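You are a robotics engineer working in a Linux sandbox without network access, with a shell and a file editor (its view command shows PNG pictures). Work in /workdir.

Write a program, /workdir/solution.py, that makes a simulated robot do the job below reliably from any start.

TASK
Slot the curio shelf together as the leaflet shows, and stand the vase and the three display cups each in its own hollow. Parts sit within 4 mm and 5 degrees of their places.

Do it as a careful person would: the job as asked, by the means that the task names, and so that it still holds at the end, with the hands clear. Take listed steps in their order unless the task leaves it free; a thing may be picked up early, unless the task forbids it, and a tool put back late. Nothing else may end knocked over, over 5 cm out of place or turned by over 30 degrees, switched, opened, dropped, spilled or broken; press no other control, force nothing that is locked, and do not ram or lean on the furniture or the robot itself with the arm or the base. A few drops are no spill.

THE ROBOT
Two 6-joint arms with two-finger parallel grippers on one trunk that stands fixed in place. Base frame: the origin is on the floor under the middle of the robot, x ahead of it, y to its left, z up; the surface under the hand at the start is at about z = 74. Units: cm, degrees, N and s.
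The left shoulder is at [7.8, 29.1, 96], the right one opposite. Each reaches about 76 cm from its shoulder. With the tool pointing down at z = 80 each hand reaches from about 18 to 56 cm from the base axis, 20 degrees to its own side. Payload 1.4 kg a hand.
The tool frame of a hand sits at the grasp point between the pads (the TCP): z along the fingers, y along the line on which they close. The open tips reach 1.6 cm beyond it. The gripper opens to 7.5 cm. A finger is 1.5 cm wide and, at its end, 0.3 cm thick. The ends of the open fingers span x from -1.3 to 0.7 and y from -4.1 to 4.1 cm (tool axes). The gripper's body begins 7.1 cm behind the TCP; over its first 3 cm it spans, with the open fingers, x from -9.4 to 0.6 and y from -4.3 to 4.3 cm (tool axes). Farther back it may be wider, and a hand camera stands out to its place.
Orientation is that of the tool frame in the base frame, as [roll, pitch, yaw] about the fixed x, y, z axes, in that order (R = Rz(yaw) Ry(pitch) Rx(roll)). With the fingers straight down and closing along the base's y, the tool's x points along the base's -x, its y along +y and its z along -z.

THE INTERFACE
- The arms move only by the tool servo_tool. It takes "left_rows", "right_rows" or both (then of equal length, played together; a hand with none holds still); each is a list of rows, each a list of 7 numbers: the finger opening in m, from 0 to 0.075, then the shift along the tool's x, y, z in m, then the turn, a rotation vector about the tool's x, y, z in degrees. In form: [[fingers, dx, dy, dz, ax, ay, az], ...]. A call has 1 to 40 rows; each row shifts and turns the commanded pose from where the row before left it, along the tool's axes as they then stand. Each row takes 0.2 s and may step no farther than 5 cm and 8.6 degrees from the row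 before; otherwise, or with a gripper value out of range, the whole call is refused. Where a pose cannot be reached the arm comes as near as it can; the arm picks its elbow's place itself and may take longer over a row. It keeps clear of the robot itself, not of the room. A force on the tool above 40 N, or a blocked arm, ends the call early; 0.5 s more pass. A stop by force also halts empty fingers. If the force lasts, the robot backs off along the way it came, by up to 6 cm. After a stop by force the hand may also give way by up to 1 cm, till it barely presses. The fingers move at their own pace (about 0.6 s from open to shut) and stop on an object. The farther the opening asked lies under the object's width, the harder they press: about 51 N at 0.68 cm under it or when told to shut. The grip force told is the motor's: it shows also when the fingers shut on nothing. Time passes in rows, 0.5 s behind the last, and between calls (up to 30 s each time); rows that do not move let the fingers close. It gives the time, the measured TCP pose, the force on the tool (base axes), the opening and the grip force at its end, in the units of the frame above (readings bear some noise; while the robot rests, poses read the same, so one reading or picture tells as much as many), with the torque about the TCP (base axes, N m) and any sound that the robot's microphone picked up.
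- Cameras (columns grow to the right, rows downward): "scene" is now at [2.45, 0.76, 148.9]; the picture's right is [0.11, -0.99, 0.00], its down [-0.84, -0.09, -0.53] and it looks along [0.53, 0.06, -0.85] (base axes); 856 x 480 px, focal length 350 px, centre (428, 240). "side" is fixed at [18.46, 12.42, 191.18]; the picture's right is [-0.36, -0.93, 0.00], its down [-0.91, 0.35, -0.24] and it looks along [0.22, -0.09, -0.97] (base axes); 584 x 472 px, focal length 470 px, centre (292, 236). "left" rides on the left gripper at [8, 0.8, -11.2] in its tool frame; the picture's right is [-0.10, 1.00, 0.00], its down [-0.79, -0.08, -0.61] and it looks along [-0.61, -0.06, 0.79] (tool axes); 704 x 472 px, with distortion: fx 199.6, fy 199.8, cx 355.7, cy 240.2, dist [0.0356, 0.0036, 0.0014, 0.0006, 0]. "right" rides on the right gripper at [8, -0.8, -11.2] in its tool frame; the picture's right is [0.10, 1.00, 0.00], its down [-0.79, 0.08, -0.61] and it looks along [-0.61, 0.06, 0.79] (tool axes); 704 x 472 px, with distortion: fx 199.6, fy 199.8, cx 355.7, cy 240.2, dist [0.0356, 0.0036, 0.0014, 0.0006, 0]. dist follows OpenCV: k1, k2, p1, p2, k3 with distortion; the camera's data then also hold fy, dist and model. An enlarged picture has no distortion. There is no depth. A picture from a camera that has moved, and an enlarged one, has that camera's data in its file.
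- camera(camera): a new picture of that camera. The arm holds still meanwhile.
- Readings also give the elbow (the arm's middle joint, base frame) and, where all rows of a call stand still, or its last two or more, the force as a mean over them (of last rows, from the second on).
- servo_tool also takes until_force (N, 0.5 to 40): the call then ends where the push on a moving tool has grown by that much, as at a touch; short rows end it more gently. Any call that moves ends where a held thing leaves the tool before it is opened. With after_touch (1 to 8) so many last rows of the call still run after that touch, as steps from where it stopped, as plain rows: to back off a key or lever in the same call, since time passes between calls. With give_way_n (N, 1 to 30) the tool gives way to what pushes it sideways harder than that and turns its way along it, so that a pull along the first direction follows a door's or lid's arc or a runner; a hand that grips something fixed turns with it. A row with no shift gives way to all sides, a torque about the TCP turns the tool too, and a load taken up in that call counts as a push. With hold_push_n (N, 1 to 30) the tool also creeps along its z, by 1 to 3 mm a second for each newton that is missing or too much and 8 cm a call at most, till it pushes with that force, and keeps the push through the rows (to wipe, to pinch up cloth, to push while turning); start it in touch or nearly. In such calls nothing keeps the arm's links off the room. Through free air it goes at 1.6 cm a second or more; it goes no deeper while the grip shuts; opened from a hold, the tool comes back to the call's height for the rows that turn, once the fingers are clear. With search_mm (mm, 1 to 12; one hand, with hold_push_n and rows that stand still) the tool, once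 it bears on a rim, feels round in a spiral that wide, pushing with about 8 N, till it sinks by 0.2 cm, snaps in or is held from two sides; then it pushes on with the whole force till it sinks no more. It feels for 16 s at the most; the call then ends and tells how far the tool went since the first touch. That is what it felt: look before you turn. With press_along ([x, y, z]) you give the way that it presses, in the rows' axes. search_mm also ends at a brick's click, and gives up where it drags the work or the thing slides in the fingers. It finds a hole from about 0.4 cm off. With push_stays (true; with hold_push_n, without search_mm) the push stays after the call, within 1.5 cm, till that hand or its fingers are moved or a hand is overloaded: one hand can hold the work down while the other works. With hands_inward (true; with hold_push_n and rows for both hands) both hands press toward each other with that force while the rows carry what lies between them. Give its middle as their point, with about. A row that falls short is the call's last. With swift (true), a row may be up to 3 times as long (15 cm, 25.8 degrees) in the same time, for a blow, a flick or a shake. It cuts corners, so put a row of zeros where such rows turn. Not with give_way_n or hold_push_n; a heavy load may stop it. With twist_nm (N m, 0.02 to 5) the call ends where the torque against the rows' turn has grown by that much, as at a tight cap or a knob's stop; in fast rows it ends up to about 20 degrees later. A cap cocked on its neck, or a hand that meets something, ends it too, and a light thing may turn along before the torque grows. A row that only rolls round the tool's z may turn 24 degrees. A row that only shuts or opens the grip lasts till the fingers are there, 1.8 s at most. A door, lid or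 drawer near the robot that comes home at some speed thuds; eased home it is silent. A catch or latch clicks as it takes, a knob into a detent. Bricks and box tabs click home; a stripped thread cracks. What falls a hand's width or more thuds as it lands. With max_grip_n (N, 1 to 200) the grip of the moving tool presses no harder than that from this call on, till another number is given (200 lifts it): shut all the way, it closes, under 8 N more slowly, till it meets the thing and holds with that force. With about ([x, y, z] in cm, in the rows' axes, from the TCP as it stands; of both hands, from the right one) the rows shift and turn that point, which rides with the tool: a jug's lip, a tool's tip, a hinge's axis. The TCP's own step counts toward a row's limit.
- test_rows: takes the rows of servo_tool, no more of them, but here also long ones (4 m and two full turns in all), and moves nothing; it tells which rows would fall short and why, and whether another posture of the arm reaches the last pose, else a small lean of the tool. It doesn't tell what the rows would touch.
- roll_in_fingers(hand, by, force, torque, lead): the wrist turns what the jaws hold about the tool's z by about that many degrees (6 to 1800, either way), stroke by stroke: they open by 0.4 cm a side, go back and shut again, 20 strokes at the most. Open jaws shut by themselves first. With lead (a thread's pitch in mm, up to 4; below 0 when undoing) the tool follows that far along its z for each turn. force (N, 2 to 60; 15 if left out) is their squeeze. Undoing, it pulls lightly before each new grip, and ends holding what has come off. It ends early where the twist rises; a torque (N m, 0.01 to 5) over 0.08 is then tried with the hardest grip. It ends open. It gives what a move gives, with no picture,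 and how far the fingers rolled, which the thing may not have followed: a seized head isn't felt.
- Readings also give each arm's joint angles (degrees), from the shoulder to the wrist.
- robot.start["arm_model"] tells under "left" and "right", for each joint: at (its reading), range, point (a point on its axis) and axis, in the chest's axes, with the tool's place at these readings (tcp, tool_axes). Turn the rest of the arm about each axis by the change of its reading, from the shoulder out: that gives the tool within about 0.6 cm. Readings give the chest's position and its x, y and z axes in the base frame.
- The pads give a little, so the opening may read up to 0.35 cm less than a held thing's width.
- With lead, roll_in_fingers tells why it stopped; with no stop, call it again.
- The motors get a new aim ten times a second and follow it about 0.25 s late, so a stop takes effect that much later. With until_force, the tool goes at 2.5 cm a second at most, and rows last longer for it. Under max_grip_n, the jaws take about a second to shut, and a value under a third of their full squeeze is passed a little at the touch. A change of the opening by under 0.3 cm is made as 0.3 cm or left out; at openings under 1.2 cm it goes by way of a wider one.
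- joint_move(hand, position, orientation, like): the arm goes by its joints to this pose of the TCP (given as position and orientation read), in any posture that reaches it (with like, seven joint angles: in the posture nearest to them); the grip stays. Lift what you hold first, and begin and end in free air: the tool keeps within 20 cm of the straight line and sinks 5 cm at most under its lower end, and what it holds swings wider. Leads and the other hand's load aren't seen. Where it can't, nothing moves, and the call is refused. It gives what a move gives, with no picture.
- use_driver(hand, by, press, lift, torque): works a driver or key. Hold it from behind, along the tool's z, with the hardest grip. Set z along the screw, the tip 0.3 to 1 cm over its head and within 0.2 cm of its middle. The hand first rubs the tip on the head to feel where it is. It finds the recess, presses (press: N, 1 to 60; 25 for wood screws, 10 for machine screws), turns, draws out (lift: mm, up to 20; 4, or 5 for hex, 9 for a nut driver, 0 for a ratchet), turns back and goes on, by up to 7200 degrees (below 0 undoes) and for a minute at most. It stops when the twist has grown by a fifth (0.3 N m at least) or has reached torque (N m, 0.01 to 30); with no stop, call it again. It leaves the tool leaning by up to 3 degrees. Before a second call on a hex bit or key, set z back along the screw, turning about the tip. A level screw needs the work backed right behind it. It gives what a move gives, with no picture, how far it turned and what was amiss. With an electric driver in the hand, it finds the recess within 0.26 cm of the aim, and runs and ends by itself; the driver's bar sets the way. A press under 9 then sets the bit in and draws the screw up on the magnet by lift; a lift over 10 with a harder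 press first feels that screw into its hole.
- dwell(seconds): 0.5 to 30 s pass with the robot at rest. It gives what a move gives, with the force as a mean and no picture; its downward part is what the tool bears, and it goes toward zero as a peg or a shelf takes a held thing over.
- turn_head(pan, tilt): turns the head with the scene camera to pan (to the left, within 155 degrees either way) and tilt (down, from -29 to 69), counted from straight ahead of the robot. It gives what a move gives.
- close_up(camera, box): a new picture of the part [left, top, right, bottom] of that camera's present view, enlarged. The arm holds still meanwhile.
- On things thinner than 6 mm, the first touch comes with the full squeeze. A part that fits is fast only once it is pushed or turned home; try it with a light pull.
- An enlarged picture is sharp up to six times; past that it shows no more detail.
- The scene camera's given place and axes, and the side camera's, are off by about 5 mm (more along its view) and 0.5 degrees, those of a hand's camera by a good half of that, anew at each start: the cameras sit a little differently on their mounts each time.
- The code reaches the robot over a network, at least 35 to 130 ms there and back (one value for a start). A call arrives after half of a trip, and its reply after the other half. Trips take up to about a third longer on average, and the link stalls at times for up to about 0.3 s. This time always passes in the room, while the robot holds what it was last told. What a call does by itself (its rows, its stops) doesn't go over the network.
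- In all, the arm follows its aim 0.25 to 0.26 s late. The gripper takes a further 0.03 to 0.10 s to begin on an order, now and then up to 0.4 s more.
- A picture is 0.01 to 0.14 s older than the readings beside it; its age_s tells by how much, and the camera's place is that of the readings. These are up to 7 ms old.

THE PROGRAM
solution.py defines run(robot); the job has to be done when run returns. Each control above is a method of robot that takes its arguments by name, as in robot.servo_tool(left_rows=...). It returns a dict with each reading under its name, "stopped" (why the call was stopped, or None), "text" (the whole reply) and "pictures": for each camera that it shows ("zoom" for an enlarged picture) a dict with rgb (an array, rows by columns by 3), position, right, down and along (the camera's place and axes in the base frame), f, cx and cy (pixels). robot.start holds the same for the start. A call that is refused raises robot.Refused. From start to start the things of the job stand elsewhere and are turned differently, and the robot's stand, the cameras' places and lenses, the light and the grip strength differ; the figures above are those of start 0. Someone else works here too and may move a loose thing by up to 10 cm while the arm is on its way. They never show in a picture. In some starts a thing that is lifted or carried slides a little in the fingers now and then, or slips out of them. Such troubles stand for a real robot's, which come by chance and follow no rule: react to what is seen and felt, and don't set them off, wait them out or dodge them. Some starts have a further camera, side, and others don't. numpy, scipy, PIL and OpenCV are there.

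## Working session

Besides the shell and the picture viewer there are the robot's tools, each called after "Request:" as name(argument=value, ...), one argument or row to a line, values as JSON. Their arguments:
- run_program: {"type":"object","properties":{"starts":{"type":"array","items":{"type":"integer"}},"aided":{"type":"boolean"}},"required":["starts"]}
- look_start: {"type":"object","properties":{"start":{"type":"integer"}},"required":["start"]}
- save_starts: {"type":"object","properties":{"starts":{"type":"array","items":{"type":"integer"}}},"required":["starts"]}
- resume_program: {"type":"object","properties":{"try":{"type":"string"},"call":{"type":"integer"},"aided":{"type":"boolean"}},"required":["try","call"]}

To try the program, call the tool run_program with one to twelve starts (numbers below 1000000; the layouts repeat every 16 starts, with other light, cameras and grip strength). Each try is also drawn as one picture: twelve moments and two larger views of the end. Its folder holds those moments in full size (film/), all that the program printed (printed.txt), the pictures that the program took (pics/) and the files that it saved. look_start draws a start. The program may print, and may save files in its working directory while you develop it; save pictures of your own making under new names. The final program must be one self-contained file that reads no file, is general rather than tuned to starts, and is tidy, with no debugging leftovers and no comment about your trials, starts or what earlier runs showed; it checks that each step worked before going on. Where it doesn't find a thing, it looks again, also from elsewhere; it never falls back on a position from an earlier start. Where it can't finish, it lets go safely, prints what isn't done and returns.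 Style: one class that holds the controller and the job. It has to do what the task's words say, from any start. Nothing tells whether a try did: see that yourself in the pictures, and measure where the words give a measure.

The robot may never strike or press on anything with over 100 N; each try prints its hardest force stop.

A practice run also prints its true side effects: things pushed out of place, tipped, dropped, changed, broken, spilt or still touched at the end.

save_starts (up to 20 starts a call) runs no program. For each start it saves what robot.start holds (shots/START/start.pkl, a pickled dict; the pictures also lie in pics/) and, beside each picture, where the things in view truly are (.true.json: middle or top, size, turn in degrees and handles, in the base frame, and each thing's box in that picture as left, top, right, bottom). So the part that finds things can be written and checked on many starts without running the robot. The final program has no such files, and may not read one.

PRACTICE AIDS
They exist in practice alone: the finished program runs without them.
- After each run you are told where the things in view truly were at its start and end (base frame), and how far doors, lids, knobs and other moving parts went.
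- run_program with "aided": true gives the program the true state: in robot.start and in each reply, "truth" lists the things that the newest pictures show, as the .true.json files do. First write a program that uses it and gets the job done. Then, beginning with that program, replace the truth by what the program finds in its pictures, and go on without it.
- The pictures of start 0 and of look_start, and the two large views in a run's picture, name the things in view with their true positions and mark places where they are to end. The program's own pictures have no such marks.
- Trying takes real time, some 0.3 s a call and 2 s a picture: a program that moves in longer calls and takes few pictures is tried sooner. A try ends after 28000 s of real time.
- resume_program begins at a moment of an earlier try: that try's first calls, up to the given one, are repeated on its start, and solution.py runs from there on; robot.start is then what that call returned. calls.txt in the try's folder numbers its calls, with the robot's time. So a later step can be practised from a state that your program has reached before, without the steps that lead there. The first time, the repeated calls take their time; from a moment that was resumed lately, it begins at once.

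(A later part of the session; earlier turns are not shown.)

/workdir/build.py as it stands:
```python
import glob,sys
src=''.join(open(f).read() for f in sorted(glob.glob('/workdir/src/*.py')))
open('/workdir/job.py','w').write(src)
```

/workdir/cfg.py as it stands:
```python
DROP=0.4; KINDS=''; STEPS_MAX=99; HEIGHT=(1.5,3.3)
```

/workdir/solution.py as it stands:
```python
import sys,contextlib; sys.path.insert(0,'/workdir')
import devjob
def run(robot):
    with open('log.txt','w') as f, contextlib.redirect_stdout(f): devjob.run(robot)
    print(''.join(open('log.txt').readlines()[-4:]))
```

```bash
cd /workdir && cat src/h_job.py
```

```text
    # ------------------------------------------------------------------ looking

    def look_around(self):
        """Surveys the table from the head, with both arms out of the way."""
        for side in SIDES:
            self.park(side)
        if "scene" not in self.local:
            self.note(self.robot.turn_head(pan=0, tilt=57))
            picture = self.robot.camera(camera="scene")["pictures"]["scene"]
            self.lenses["scene"] = make_view("scene", picture)
            self.put("scene", picture_pose(picture))
            self.scene_doubt = spread((0.5, 0.5, 1), 0.5)
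        self.survey(self.panorama())

    def look_from_hands(self, names):
        """Seeks those of these parts that the head doesn't see with the hands' cameras."""
        for side, joints in product(SIDES, VANTAGES):
            if set(names) - set(self.local) and not self.family(side):
                self.park(OTHER[side])
                self.travel(side, joints)
                view, doubt = self.picture(side, WORK_AREA, 1), self.hand_doubt(side)[0]
                self.best_fit([view], {side: doubt}, side,
                              [self.local[side]] + self.guesses(view, side, 2 * doubt))
                self.find_missing(view, self.table_tints(view))

    def pinched(self, name):
        """Whether a hand holds the part by its two flat faces, which lays them on the pads."""
        return self.parent[name] in SIDES and self.arms[self.parent[name]].grip.width == THICKNESS

    def prior(self, name):
        """How far a part may be from where the model has it, if nothing has happened to it."""
        if self.pinched(name):
            return levered(PINCHED, self.local[name][:3, 3]) + SLIPPERY * (name in BOARDS)
        if self.parent[name] in SIDES or name in self.strays:
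            return HELD
        return SEATED if self.parent[name] else STILL if name == "plinth" else LYING

    def look(self, side, name, around=None):
        """Fits the hand, a part and all else in sight to a new picture from that hand; with
        further points to show around the part, also to those of the head and a watching hand."""
        points = carry(self.pose(name), SHAPES[name].cloud)
        points = points if around is None else np.vstack([points, around])
        points = (points + 3 * np.vstack([np.eye(3), -np.eye(3)])[:, None]).reshape(-1, 3)
        views = [self.picture(side, points, 2)]
        if around is not None:
            views.append(self.picture("scene", points, 5))
            if not self.arms[OTHER[side]].parked and not self.family(OTHER[side]):
                views.append(self.picture(OTHER[side], points, 5))
        return self.observe(views, side, name)

    def observe(self, views, side, name):
        hands = {s: self.hand_doubt(s)[0] for s in SIDES
                 if s in [self.parent[name]] + [self.parent[view.camera] for view in views]}
        for step, part in self.built.items():
            self.local[part] = seat(step)
        priors = {**hands, **{n: self.prior(n) for n in self.parts() if n != "leaflet"},
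                  "scene": HEAD_PLAY}
        result = self.best_fit(views, priors, side,
                               [self.local[side]] + self.guesses(views[0], side, 2 * hands[side]))
        if self.pinched(name):
            result = self.refit(views, priors, name, result, levered(SWUNG, self.local[name][:3, 3]), 0.03)
        racked = self.parent[name] == "rack" and name not in self.strays
        result = self.pursue(views, priors, "rack" if racked else name, result)
        if self.pinched(name) and self.parent[name] == side and self.agreement(result, [name]) > FOUND:
            self.centre_camera(side, name)
        for s in hands:
            self.learn_hand(s, result.covariance[s])
        return result

    def pursue(self, views, priors, name, result):
        """Seeks a part ever farther off, as long as the pictures agree poorly with it."""
        held = self.parent[name] in SIDES
        wider = SLID if held else UNSEATED if self.parent[name] or name in self.strays else NUDGED
        searches = [(wider, 0.85 if held else 0.65), (5 * wider, 0.55)]
        if name in BOARDS:
            searches.append((wider + stretched(4 * self.local[name][:3, 0]), 0.66))
        if name in self.strays:
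            sight = unit(carry(inv(self.pivot(name)), self.pose("scene")[:3, 3])[0])
            searches.append((wider + stretched(1.5 * sight), 0.66))
        for doubt, enough in searches:
            if self.agreement(result, [name]) < enough:
                result = self.refit(views, {**priors, name: priors[name] + wider / 9}, name, result, doubt, 0.1)
        return result

    def centre_camera(self, side, name):
        """Places a hand's camera on its mount so that it sees a pinched part midway."""
        normal = self.local[name][:3, 0 if name in UPRIGHTS else 2]
        aside = shift(y=-normal @ self.local[name][:3, 3] / normal[1])
        for rider in (name, f"{side} camera"):
            self.local[rider] = aside @ self.local[rider]
        self.local[side] = self.local[side] @ inv(aside)

    # ------------------------------------------------------------------ handling

    def grip_miss(self, side, name):
        """Looks how the hand stands off its grip on a part, in the axes of that grip."""
        result = self.look(side, name, np.empty((0, 3)) if self.parent[name] in SIDES else None)
        base = self.parent[name]
        if (self.belied(result, name) or self.belied(result, base)
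                or self.agreement(result, self.family(base or name)) < FOUND - 0.1):
            raise Trouble(f"the {name} isn't where it was")
        return offset(SAME, inv(self.pose(name) @ self.arms[side].grip.pose) @ self.pose(side))

    def approach(self, side, name, grip):
        """Brings a hand into a grip on a part, where it lies or where the other hand holds it."""
        arm = self.arms[side]
        arm.grip, arm.opening = grip, grip.opening
        standoff = 3 if name in BOARDS and self.parent[name] not in SIDES else 4.5
        above = self.headroom(side, name, grip)
        for attempt in range(6):
            hand = self.pose(name) @ grip.pose
            self.move(side, shift(z=above) @ hand @ shift(z=-standoff), hand[:3, 2])
            miss = self.grip_miss(side, name)
            if not above and norm(miss[:2]) < 0.2 + 0.04 * attempt and norm(miss[3:]) < 1.2 * DEGREE:
                break
            above = 0
        for _ in range(2):
            self.glide(side, -miss[2] * self.pose(side)[:3, 2])
            miss = self.grip_miss(side, name)
            if miss[2] > -0.3:
                break
        if miss[2] < -0.75:
            raise Trouble(f"the {side} hand doesn't get to the {name}")

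    def take(self, side, name, grip):
        self.approach(side, name, grip)
        self.set_fingers(side, 0, max_grip_n=20 if name in VESSELS else 200)
        if not self.holds(side):
            raise Trouble(f"the {side} hand has no hold of the {name}")
        self.strays.pop(name, None)
        self.attach(name, side)
        if self.pinched(name):
            normal = self.local[name][:3, 0 if name in UPRIGHTS else 2]
            self.local[name] = twist([0, 0, 0, *np.cross(normal, Y * np.sign(normal[1]))]) @ self.local[name]
        self.local[name] = shift(y=-(self.local[name] @ grip.pose)[1, 3]) @ self.local[name]

    def let_go(self, side):
        """Opens the hand and draws it back along its fingers."""
        self.set_fingers(side, self.arms[side].grip.opening)
        self.glide(side, -5 * self.pose(side)[:3, 2], speed=0.9)

    def check_hold(self, side, name):
        """Looks how a part sits in the fingers."""
        if not self.holds(side) or self.belied(self.look(side, name), name):
            raise Trouble(f"the {name} isn't in the {side} hand as it should be")

    def pick(self, side, name, grip):
        self.park(OTHER[side])
        self.take(side, name, grip)
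        self.glide(side, 4 * Z)
        self.check_hold(side, name)

    def draw_out(self, side, name, hook):
        """Drags a board by its hollow toward the middle of the table."""
        way = 5 * unit(np.r_[HANDY - self.pose(name)[:2, 3], 0])
        self.park(OTHER[side])
        self.approach(side, name, hook)
        self.glide(side, -0.6 * Z)
        self.glide(side, way - 0.4 * Z)
        self.let_go(side)
        self.local[name] = shift(*way) @ self.local[name]

    def hand_over(self, name, plan):
        giver, taker = plan.side, OTHER[plan.side]
        hand = plan.meeting @ inv(self.local[name])
        self.move(giver, hand, hand[:3, 2])
        self.check_hold(giver, name)
        self.take(taker, name, plan.next_grip)
        self.let_go(giver)
        self.park(giver)
        self.check_hold(taker, name)

    def target(self, step):
        """Where a step's part has to go, given how the parts under it stand."""
        kind, x, z, below = STEPS[step]
        shifts = [np.zeros(3)] * (not below)
        for k in below:
            contact = np.array([STEPS[k][1] if kind in BOARDS else x, 0, z + 0.7])
            shifts.append(carry(self.local[self.built[k]] @ inv(seat(k)), contact)[0] - contact)
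        return self.pose("plinth") @ shift(*np.mean(shifts, 0)) @ seat(step)

    def miss(self, side, name, target, under):
        """Looks where a part's feet are against their places, and how the part leans."""
        shown = [(name, target())] + [(other, self.pose(other)) for other in under if other != "plinth"]
        result = self.look(side, name, np.vstack([carry(pose, SHAPES[n].cloud) for n, pose in shown]))
        if self.belied(result, name) or under and self.belied(result, *self.family(under[0])):
            raise Trouble(f"the {name} or its place isn't where it should be")
        gaps = carry(self.pose(name), feet(name)) - carry(target(), feet(name))
        return SimpleNamespace(gaps=gaps, aside=norm(gaps[:, :2], axis=1).max(), above=gaps[:, 2].max(),
                               leaning=lean(inv(target()) @ self.pose(name)))

    def press(self, side, name, gaps, force, entered):
        """Leads a part down, working it to and fro and bearing on it, most on its higher foot.
        One that hasn't entered is also led toward its place."""
        points, time = carry(self.pose(name), feet(name)), np.linspace(0, 1, 31)
        middle, half = points.mean(0), (points[0] - points[1]) / 2
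        length = max(norm(half), 3)
        home = -np.r_[gaps.mean(0), np.cross(half, gaps[0] - gaps[1]) / 2 / length ** 2]
        home *= [0, 0, 1, 0, 0, 0] if entered else [1, 1, 1, 0, 0, 1]
        sway = np.zeros((len(time), 6))
        sway[:, [0, 1, 5]] = np.c_[np.cos(6 * np.pi * time), np.sin(6 * np.pi * time),
                                   np.sin(4 * np.pi * time) / 2 / length]
        sway *= 0.3 * np.sqrt(np.abs(np.sin(np.pi * time)))[:, None]
        turns = self.joint_turns(side, middle, np.outer(np.minimum(2 * time, 1), home) + sway)
        share = np.clip(3 * (gaps[0, 2] - gaps[1, 2]), -1, 1) * min(1, 30 / force / length)
        self.bear_down(side, turns, middle + share * half, force)

    def watch(self, side, name):
        """Points the free hand's camera at the part that the other hand holds."""
        hand = self.watching_pose(side, name)
        if hand is not None:
            self.move(side, hand, hand[:3, 2])
            self.look(side, name)

    def line_up(self, side, name, target, under, entry):
        """Brings a held part to rest just over where it enters; gives its height."""
        for attempt in range(6):
            hover = shift(*self.lead, entry + (0.6 if attempt else 2.5)) @ target()
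            self.move(side, hover @ self.present_grip(name).pose, -Z)
            miss = self.miss(side, name, target, under)
            aside = norm(miss.gaps[:, :2] - self.lead, axis=1).max()
            straight = name in VESSELS or miss.leaning < 1 + 0.2 * attempt
            if attempt and straight and aside < 0.1 + 0.03 * attempt:
                break
            if under and not attempt:
                self.watch(OTHER[side], name)
        return miss.gaps[:, 2].mean()

    def lower(self, side, name, target, under):
        """Lowers a held part onto its target; tells whether it went down."""
        entry = 0 if not under else HOLLOW_DEPTH if name in VESSELS else TENON
        height = self.line_up(side, name, target, under, entry)
        self.sink(side, carry(self.pose(name), feet(name)).mean(0), height - entry + 0.55)
        miss = landing = self.miss(side, name, target, under)
        if not under:
            return miss.above < 0.8
        for force in () if name in VESSELS else (3, 6, 10):
            entered = miss.above < entry - 0.25
            if miss.above < 0.3 or miss.aside > (0.9 if entered else 0.6 - 0.06 * force):
                break
            self.press(side, name, miss.gaps, force, entered)
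            miss = self.miss(side, name, target, under)
        if miss.above < 0.6 and miss.aside < (0.27 if name in VESSELS else 0.9):
            return True
        self.lead = np.clip(self.lead - 0.7 * landing.gaps.mean(0)[:2] + self.rng.normal(0, 0.1, 2),
                            -0.6, 0.6)
        self.lift_off(side, name, target)
        return False

    def lift_off(self, side, name, target):
        """Sets a part straight about its higher foot, so that nothing wedges, and lifts it."""
        pivot = max(carry(self.pose(name), feet(name)), key=lambda point: point[2])
        straight = offset(self.pose(name), target()) * [0, 0, 0, 1, 1, 0]
        turns = self.joint_turns(side, pivot, np.array([0 * straight, straight, straight + [0, 0, 3, 0, 0, 0]]))
        self.play(side, paced(SIDES[side], self.arms[side].aim + turns, 0.4), trust=1)

    def place(self, name, base, target, below=()):
        """Tries to put a held part at the pose that `target` gives; tells whether it sits there."""
        side, under = self.parent[name], [base, *below] if base else []
        costs = self.placing_costs(side, name, target() @ symmetries(name), [self.present_grip(name)], base)
        self.local[name] = self.local[name] @ inv(symmetries(name)[costs.argmin()])
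        if not self.lower(side, name, target, under):
            self.park(OTHER[side])
            self.misses += 1
            if self.misses > 2:
                self.arms[side].snags.append(self.pose(side))
            return False
        self.misses, self.lead = 0, FIRST_LEAD
        self.put(name, inv(self.pose(base)) @ target(), base)
        self.let_go(side)
        miss = self.miss(side, name, target, under)
        if base and (miss.aside > 0.35 or np.abs(miss.gaps[:, 2]).max() > 0.3 or miss.leaning > 4.5):
            self.strays[name] = self.pose(name)
            raise Trouble(f"the {name} doesn't sit right")
        return True

    def move_aside(self, name):
        """Brings a part from an awkward spot to one near the robot."""
        if self.parent[name] not in SIDES:
            if way := self.easiest(name, GRIPS[name]):
                self.pick(way[0], name, way[1])
            elif way := name in HOOKS and self.easiest(name, HOOKS[name]):
                self.draw_out(way[0], name, way[1])
                return self.look_around()
            else:
                raise Trouble(f"the {name} is out of reach")
        for _ in range(3):
            base, spot = self.free_spot(name)
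            if self.place(name, base, lambda: self.pose(base) @ spot):
                return self.look_around()
        raise Trouble(f"the {name} can't be put down")

    def waiting(self, names):
        return [name for name in names if name in self.local and name not in self.built.values()]

    def do_step(self, step):
        """Brings the part of one of the leaflet's steps to its place."""
        self.look_from_hands(["plinth", *parts_for(step)])
        if step in self.built:
            return
        names = self.waiting(parts_for(step))
        if not names or "plinth" not in self.local:
            raise Trouble(f"the {'plinth' if names else STEPS[step][0]} is nowhere to be seen")
        held = [n for n in self.waiting(GRIPS) if self.parent[n] in SIDES]
        coming = placed(self.target(step), SHAPES[names[0]].solids)
        for name in held or self.waiting(GRIPS):
            if name not in names and (held or self.easiest(name, GRIPS[name]) and not self.easiest(name, GRIPS[name], coming)):
                self.move_aside(name)
        name, plan = min(((n, self.plan(n, self.target(step))) for n in names),
                         key=lambda pair: (pair[0] not in held, pair[0] not in self.strays, pair[1].cost))
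        for move in range(10):
            if plan.cost > (DETOUR_COST if move == 0 else 1e9):
                self.move_aside(name)
            elif self.parent[name] not in SIDES:
                self.pick(plan.side, name, plan.grip)
            elif plan.next_grip:
                self.hand_over(name, plan)
            elif self.place(name, "plinth", lambda: self.target(step), [self.built[k] for k in STEPS[step][3]]):
                self.built[step] = name
                for arm in self.arms.values():
                    arm.snags.clear()
                return
            plan = self.plan(name, self.target(step))
        raise Trouble(f"the {name} doesn't get into its place")

    def back_off(self):
        """Draws both hands away from the work, with what they still hold."""
        for side in sorted(SIDES, key=self.family):
            arm = self.arms[side]
            if not arm.parked:
                arm.snags.append(self.pose(side))
            if self.family(side) and self.holds(side):
                self.glide(side, 3 * Z)
                continue
            for name in self.family(side):
                self.lose(name)
            if arm.grip and not arm.parked:
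                self.let_go(side)

    def work(self):
        """Does the steps in their order, till a last look shows them all done."""
        tries, troubled = np.zeros(len(STEPS)), False
        for _ in range(4 * len(STEPS)):
            try:
                if troubled:
                    self.back_off()
                self.look_around()
                steps = [step for step in self.ready_steps() if tries[step] < MOST_TRIES]
                if not steps:
                    return
                tries[steps[0]] += 1
                self.do_step(steps[0])
                troubled = False
            except (Trouble, self.robot.Refused) as trouble:
                print(f"Setback: {trouble}.")
                troubled = True

    def clear_hand(self, side):
        """Sets down what a hand still holds, and parks the arm."""
        for name in self.family(side):
            with suppress(Trouble, self.robot.Refused):
                self.move_aside(name)
        with suppress(Trouble, self.robot.Refused):
            self.park(side)

    def run(self):
        self.work()
        for side in SIDES:
            self.clear_hand(side)
        if self.open_steps():
            print("Not in place:", ", ".join(STEPS[step][0] for step in self.open_steps()))


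def run(robot):
    CurioShelfJob(robot).run()
```

```bash
cd /workdir && echo "DROP=0.0; KINDS=''; STEPS_MAX=99; HEIGHT=(1.5,3.3)" > cfg.py && python build.py && cp job.py solution.py && OMP_NUM_THREADS=1 timeout 570 python dry.py 0 5 2>&1 | tail -20
```

```text
0 built 13 calls 221 cpu 31s {'gap': ((0.4), 142, 2, 'yellow cup', '12/16', [53.4, 10.3, 91.6], ['lower', 'line_up', 'move']), 'cargo': ((1.7), 127, 'long board', '3/16', ['lower', 'line_up', 'move'])}
   takes 30 
5 built 13 calls 212 cpu 26s {'gap': ((0.3), 142, 3, 'yellow cup', '12/16', [59.0, 4.3, 91.5], ['lower', 'line_up', 'move']), 'cargo': ((1.4), 105, 'short upright 3', '0/16', ['lower', 'line_up', 'move'])}
   takes 29 
```

Request:
run_program(
  starts=[200,201],
)

```text
start 200: the program ran to its end; ended at 1472 s after 729 calls; force stops 0; side effects: none; picture: runs/027_start200/film.png
truly, at the start (base frame, cm): shelf plinth middle [55.1, 14.4, 75.3], turned -99.0 degrees; short upright middle [34.8, -11.9, 79.0], turned -76.0 degrees; short upright middle [36.3, -17.7, 79.0], turned -76.0 degrees; short upright middle [37.8, -23.5, 79.0], turned -76.0 degrees; short upright middle [44.1, -9.5, 79.0], turned -76.0 degrees; short upright middle [45.6, -15.3, 79.0], turned -76.0 degrees; tall upright middle [47.1, -21.1, 82.6], turned -76.0 degrees; medium shelf board middle [32.0, 27.6, 74.6], turned 83.0 degrees; display cup middle [33.7, 51.8, 75.5], turned 29.0 degrees; long shelf board middle [41.3, 21.6, 74.6], turned -92.0 degrees; display cup middle [57.1, 41.8, 75.5], turned 175.0 degrees; short shelf board middle [33.0, 9.0, 74.6], turned -92.0 degrees; display cup middle [60.6, 54.3, 75.5], turned 47.0 degrees; bud vase middle [41.9, 51.0, 78.8], turned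 -19.0 degrees; notched bearer middle [46.5, -47.2, 75.0], turned 0.0 degrees; drip pan middle [46.5, -36.5, 75.1], turned 0.0 degrees
truly, at the end (base frame, cm): shelf plinth middle [55.1, 14.4, 75.3], turned -99.0 degrees; short upright middle [55.0, 13.9, 79.6], turned -99.0 degrees; short upright middle [55.3, 15.6, 94.0], turned -99.0 degrees; short upright middle [55.9, 19.8, 86.8], turned -99.0 degrees; short upright middle [57.2, 27.7, 79.6], turned -99.0 degrees; short upright middle [53.7, 5.7, 94.0], turned -100.0 degrees; tall upright middle [52.9, 1.1, 83.2], turned -99.0 degrees; medium shelf board middle [56.1, 20.8, 83.2], turned -99.0 degrees; display cup middle [56.7, 24.0, 85.0], turned -66.0 degrees; long shelf board middle [54.4, 10.4, 90.4], turned -99.0 degrees; display cup middle [54.4, 10.6, 92.2], turned 142.0 degrees; short shelf board middle [54.5, 10.6, 97.6], turned -99.0 degrees; display cup middle [54.3, 10.6, 99.4], turned -43.0 degrees; bud vase middle [54.0, 7.5, 81.0], turned -79.0 degrees
Setback: the short upright 2 isn't where it was.

start 201: the program ran to its end; ended at 1402 s after 669 calls; force stops 0; side effects: none; picture: runs/027_start201/film.png
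truly, at the start (base frame, cm): shelf plinth middle [62.6, 2.3, 75.3], turned -87.0 degrees; short upright middle [38.5, -26.4, 79.0], turned -93.0 degrees; short upright middle [38.1, -32.4, 79.0], turned -93.0 degrees; short upright middle [37.8, -38.4, 79.0], turned -93.0 degrees; short upright middle [48.0, -26.9, 79.0], turned -93.0 degrees; short upright middle [47.7, -32.9, 79.0], turned -93.0 degrees; tall upright middle [47.4, -38.9, 82.6], turned -93.0 degrees; medium shelf board middle [39.6, 10.1, 74.6], turned -90.0 degrees; display cup middle [61.1, 29.0, 75.5], turned -64.0 degrees; long shelf board middle [49.5, -2.4, 74.6], turned -78.0 degrees; display cup middle [69.0, 23.7, 75.5], turned 85.0 degrees; short shelf board middle [37.2, -12.1, 74.6], turned -79.0 degrees; display cup middle [72.2, 32.2, 75.5], turned 121.0 degrees; bud vase middle [45.6, 31.3, 78.8], turned -1.0 degrees; slotted block middle [42.9, -32.7, 75.0], turned -93.0 degrees; drip pan middle [51.5, -51.5, 75.1], turned 0.0 degrees
truly, at the end (base frame, cm): shelf plinth middle [62.6, 2.3, 75.3], turned -87.0 degrees; short upright middle [61.9, 15.8, 79.6], turned -87.0 degrees; short upright middle [62.2, 7.8, 86.8], turned -87.0 degrees; short upright middle [63.0, -6.4, 94.0], turned -87.0 degrees; short upright middle [62.6, 1.8, 79.6], turned -87.0 degrees; short upright middle [62.5, 3.6, 94.0], turned -88.0 degrees; tall upright middle [63.3, -11.1, 83.2], turned -87.0 degrees; medium shelf board middle [62.2, 8.8, 83.2], turned -87.0 degrees; display cup middle [62.0, 12.0, 85.0], turned -114.0 degrees; long shelf board middle [62.8, -1.7, 90.4], turned -87.0 degrees; display cup middle [62.8, -1.5, 92.2], turned 96.0 degrees; short shelf board middle [62.7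, -1.4, 97.6], turned 93.0 degrees; display cup middle [62.6, -1.4, 99.4], turned 14.0 degrees; bud vase middle [63.0, -4.5, 81.0], turned -67.0 degrees
```

```bash
cd /workdir && cp solution.py solution_v1.py && ls runs/027_start200 && cat runs/027_start200/printed.txt && head -5 runs/027_start200/calls.txt; cat t35.py; cat ins.py; cat sl.py; cat ev2.py
```

```text
calls.txt
film
film.png
pics
printed.txt
solution.py
Setback: the short upright 2 isn't where it was.
1 4.3 s servo_tool
2 8.7 s servo_tool
3 10.0 s turn_head
4 10.1 s camera
5 10.2 s close_up
from rp import *
r,n=sys.argv[1],int(sys.argv[2]); L=[e for e in log(r) if 'pics' in e]; k=[e['n'] for e in L].index(n); e=L[k]
j,_=restore(r,{**e,'pics':[]}); j.local=e['after']; side,name=e['args'][:2]; arm=j.arms[side]
a2=L[k+1]['state']['arms'][side]; arm.bias=a2.bias
print('q',arm.joints,'aim-q',arm.aim-arm.joints,'way',arm.way,'cmd-q',arm.command-arm.joints,'bias',arm.bias[:6],'spare',j.true_joints(side,j.pose(side))[1]); print('next q-q',a2.joints-arm.joints)
foot=carry(j.local[name],feet(name)).mean(0); P=inv(j.pose('plinth'))
def f(q): return carry(P@j.hand_model(side,q,arm.bias),foot)[0]-carry(P@j.hand_model(side,arm.joints,arm.bias),foot)[0]
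def play(s,aims,**k):
    for q in aims[::3]: print(q-arm.joints,f(q))
    raise SystemExit
j.play=play
gaps=np.array([[0,0,float(sys.argv[3])]]*2); j.press(side,name,gaps,3,True)
"""insertion attempts: aligned miss -> outcomes"""
import sys,glob,re,numpy as np
tot={}
for d in [d for a in sys.argv[1:] if a[0]!='-' for d in sorted(glob.glob('/workdir/runs/%s*'%a))]:
    T=open(d+'/log.txt').read()
    for m in re.finditer(r'\[(\d+) \d+s\] PLACE (\w+) ([\w ]+?) on plinth\n(.*?)(placed real|NOT IN|Setback)',T,re.S):
        name=re.sub(r' \d','',m[3]); L=re.findall(r'(?:err (\[.*?\]).*?)?\n +miss ([\d.]+) above (\[.*?\]) lean ([\d.]+) +at (\[.*?\])|(wiggle|press \d+ \w)',m[4])
        f=lambda s:np.array(s.strip('[]').split(),float)
        ok=m[5][0]=='p'; w=m[4].count('wiggle')+m[4].count('press'); t=tot.setdefault(name.split()[-1] if 'tall' not in name else 'tall',[0,0,0,0]); t[0 if ok and not w else 1 if ok else 2]+=1; t[3]+=len(L)
        if (w or not ok) and '-q' not in sys.argv:
            k=max([i for i,l in enumerate(L) if not l[5] and f(l[2]).min()>(1.6 if 'cup' not in name and 'vase' not in name else .55)]+[0])
            c=lambda v:','.join(('%.2f'%x).replace('0.','.') for x in v)
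            print(d[-2:],m[1],m[2][0],name,'OK' if ok else 'FAIL','|'.join("p"+l[5][6:].replace(" ","") if l[5] else 'h%s@%s'%(c(f(l[2])),c(f(l[4])))+(' e%s'%c(f(l[0])) if l[0] and i==0 else '') for i,l in enumerate(L[k:])))
print({k:'direct %d, worked in %d, failed %d, looks/try %.1f'%(*v[:3],v[3]/sum(v[:3])) for k,v in tot.items()})
"""compact log: python sl.py RUN from to"""
import sys,glob,re
L=open(glob.glob('/workdir/runs/%s*'%sys.argv[1])[0]+'/log.txt').read().replace('\n        miss',' | miss').split('\n'); on=False
for l in L:
    m=re.match(r'\[(\d+) ',l)
    if m: on=int(sys.argv[2])<=int(m[1])<=int(sys.argv[3])
    if on:
        l=re.sub(r'^\[(\d+) \d+s\]',r'\1',l); l=re.sub(r' +',' ',l); l=re.sub(r'(?<![\d])0\.','.',l).replace('[ ','[').replace(' ]',']')
        l=re.sub(r'look (\w) [a-z ]+\d? ag',r'\1',l); print(l[:230])
"""only unusual events: python ev2.py RUN"""
import sys,glob,re
for d in sorted(glob.glob('/workdir/runs/%s*'%sys.argv[1])):
    n=0; out=[]; last=''; prev=None
    for l in open(d+'/log.txt'):
        m=re.match(r'\[(\d+) ',l); n=int(m[1]) if m else n
        if re.search(r'look |watch |miss \d|press 3 |width|placed real|END',l): continue
        l=re.sub(r'^\[(\d+) \d+s\]','',l.strip()); l=re.sub(r' +',' ',l).strip(); l=l.replace('short upright ','u').replace(' on plinth','').replace('. ',' ').replace('[ ','[').replace("'",'')
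        if l.startswith(('TAKE','HANDOVER')) or l.startswith('PLACE') and ' on ' not in l:
            last=re.sub(r' (w|\[).*','',l).replace('TAKE ','T').replace('PLACE ','P').replace('left','L').replace('right','R'); continue
        if 'test drop' in l: continue
        l=l.replace('Setback: the ','!').replace(' nearest known ',' was ').replace('tall upright','tall').replace('DROP ','D ')
        l=re.sub(r'\*\* call \d+ ','*',l)
        if re.match(r'S built \d+$',l): continue
        l=re.sub(r'SURVEY \d+s','S',l).replace(' missing []','').replace(' off {}','')
        if re.fullmatch(r'S built \d+',l):
            b=int(l.split()[-1]); ok=b==(globals().get('pb',-1))+1 or b==0; pb=b
            continue
        l=re.sub(r' real \d+s robot \d+s','',l)
        if l==prev: continue
        prev=l; out.append('%d%s %s'%(n,'(%s)'%last if last else '',l[:230])); last=''
    print('==',d.split('start')[-1],'; '.join(out))
```

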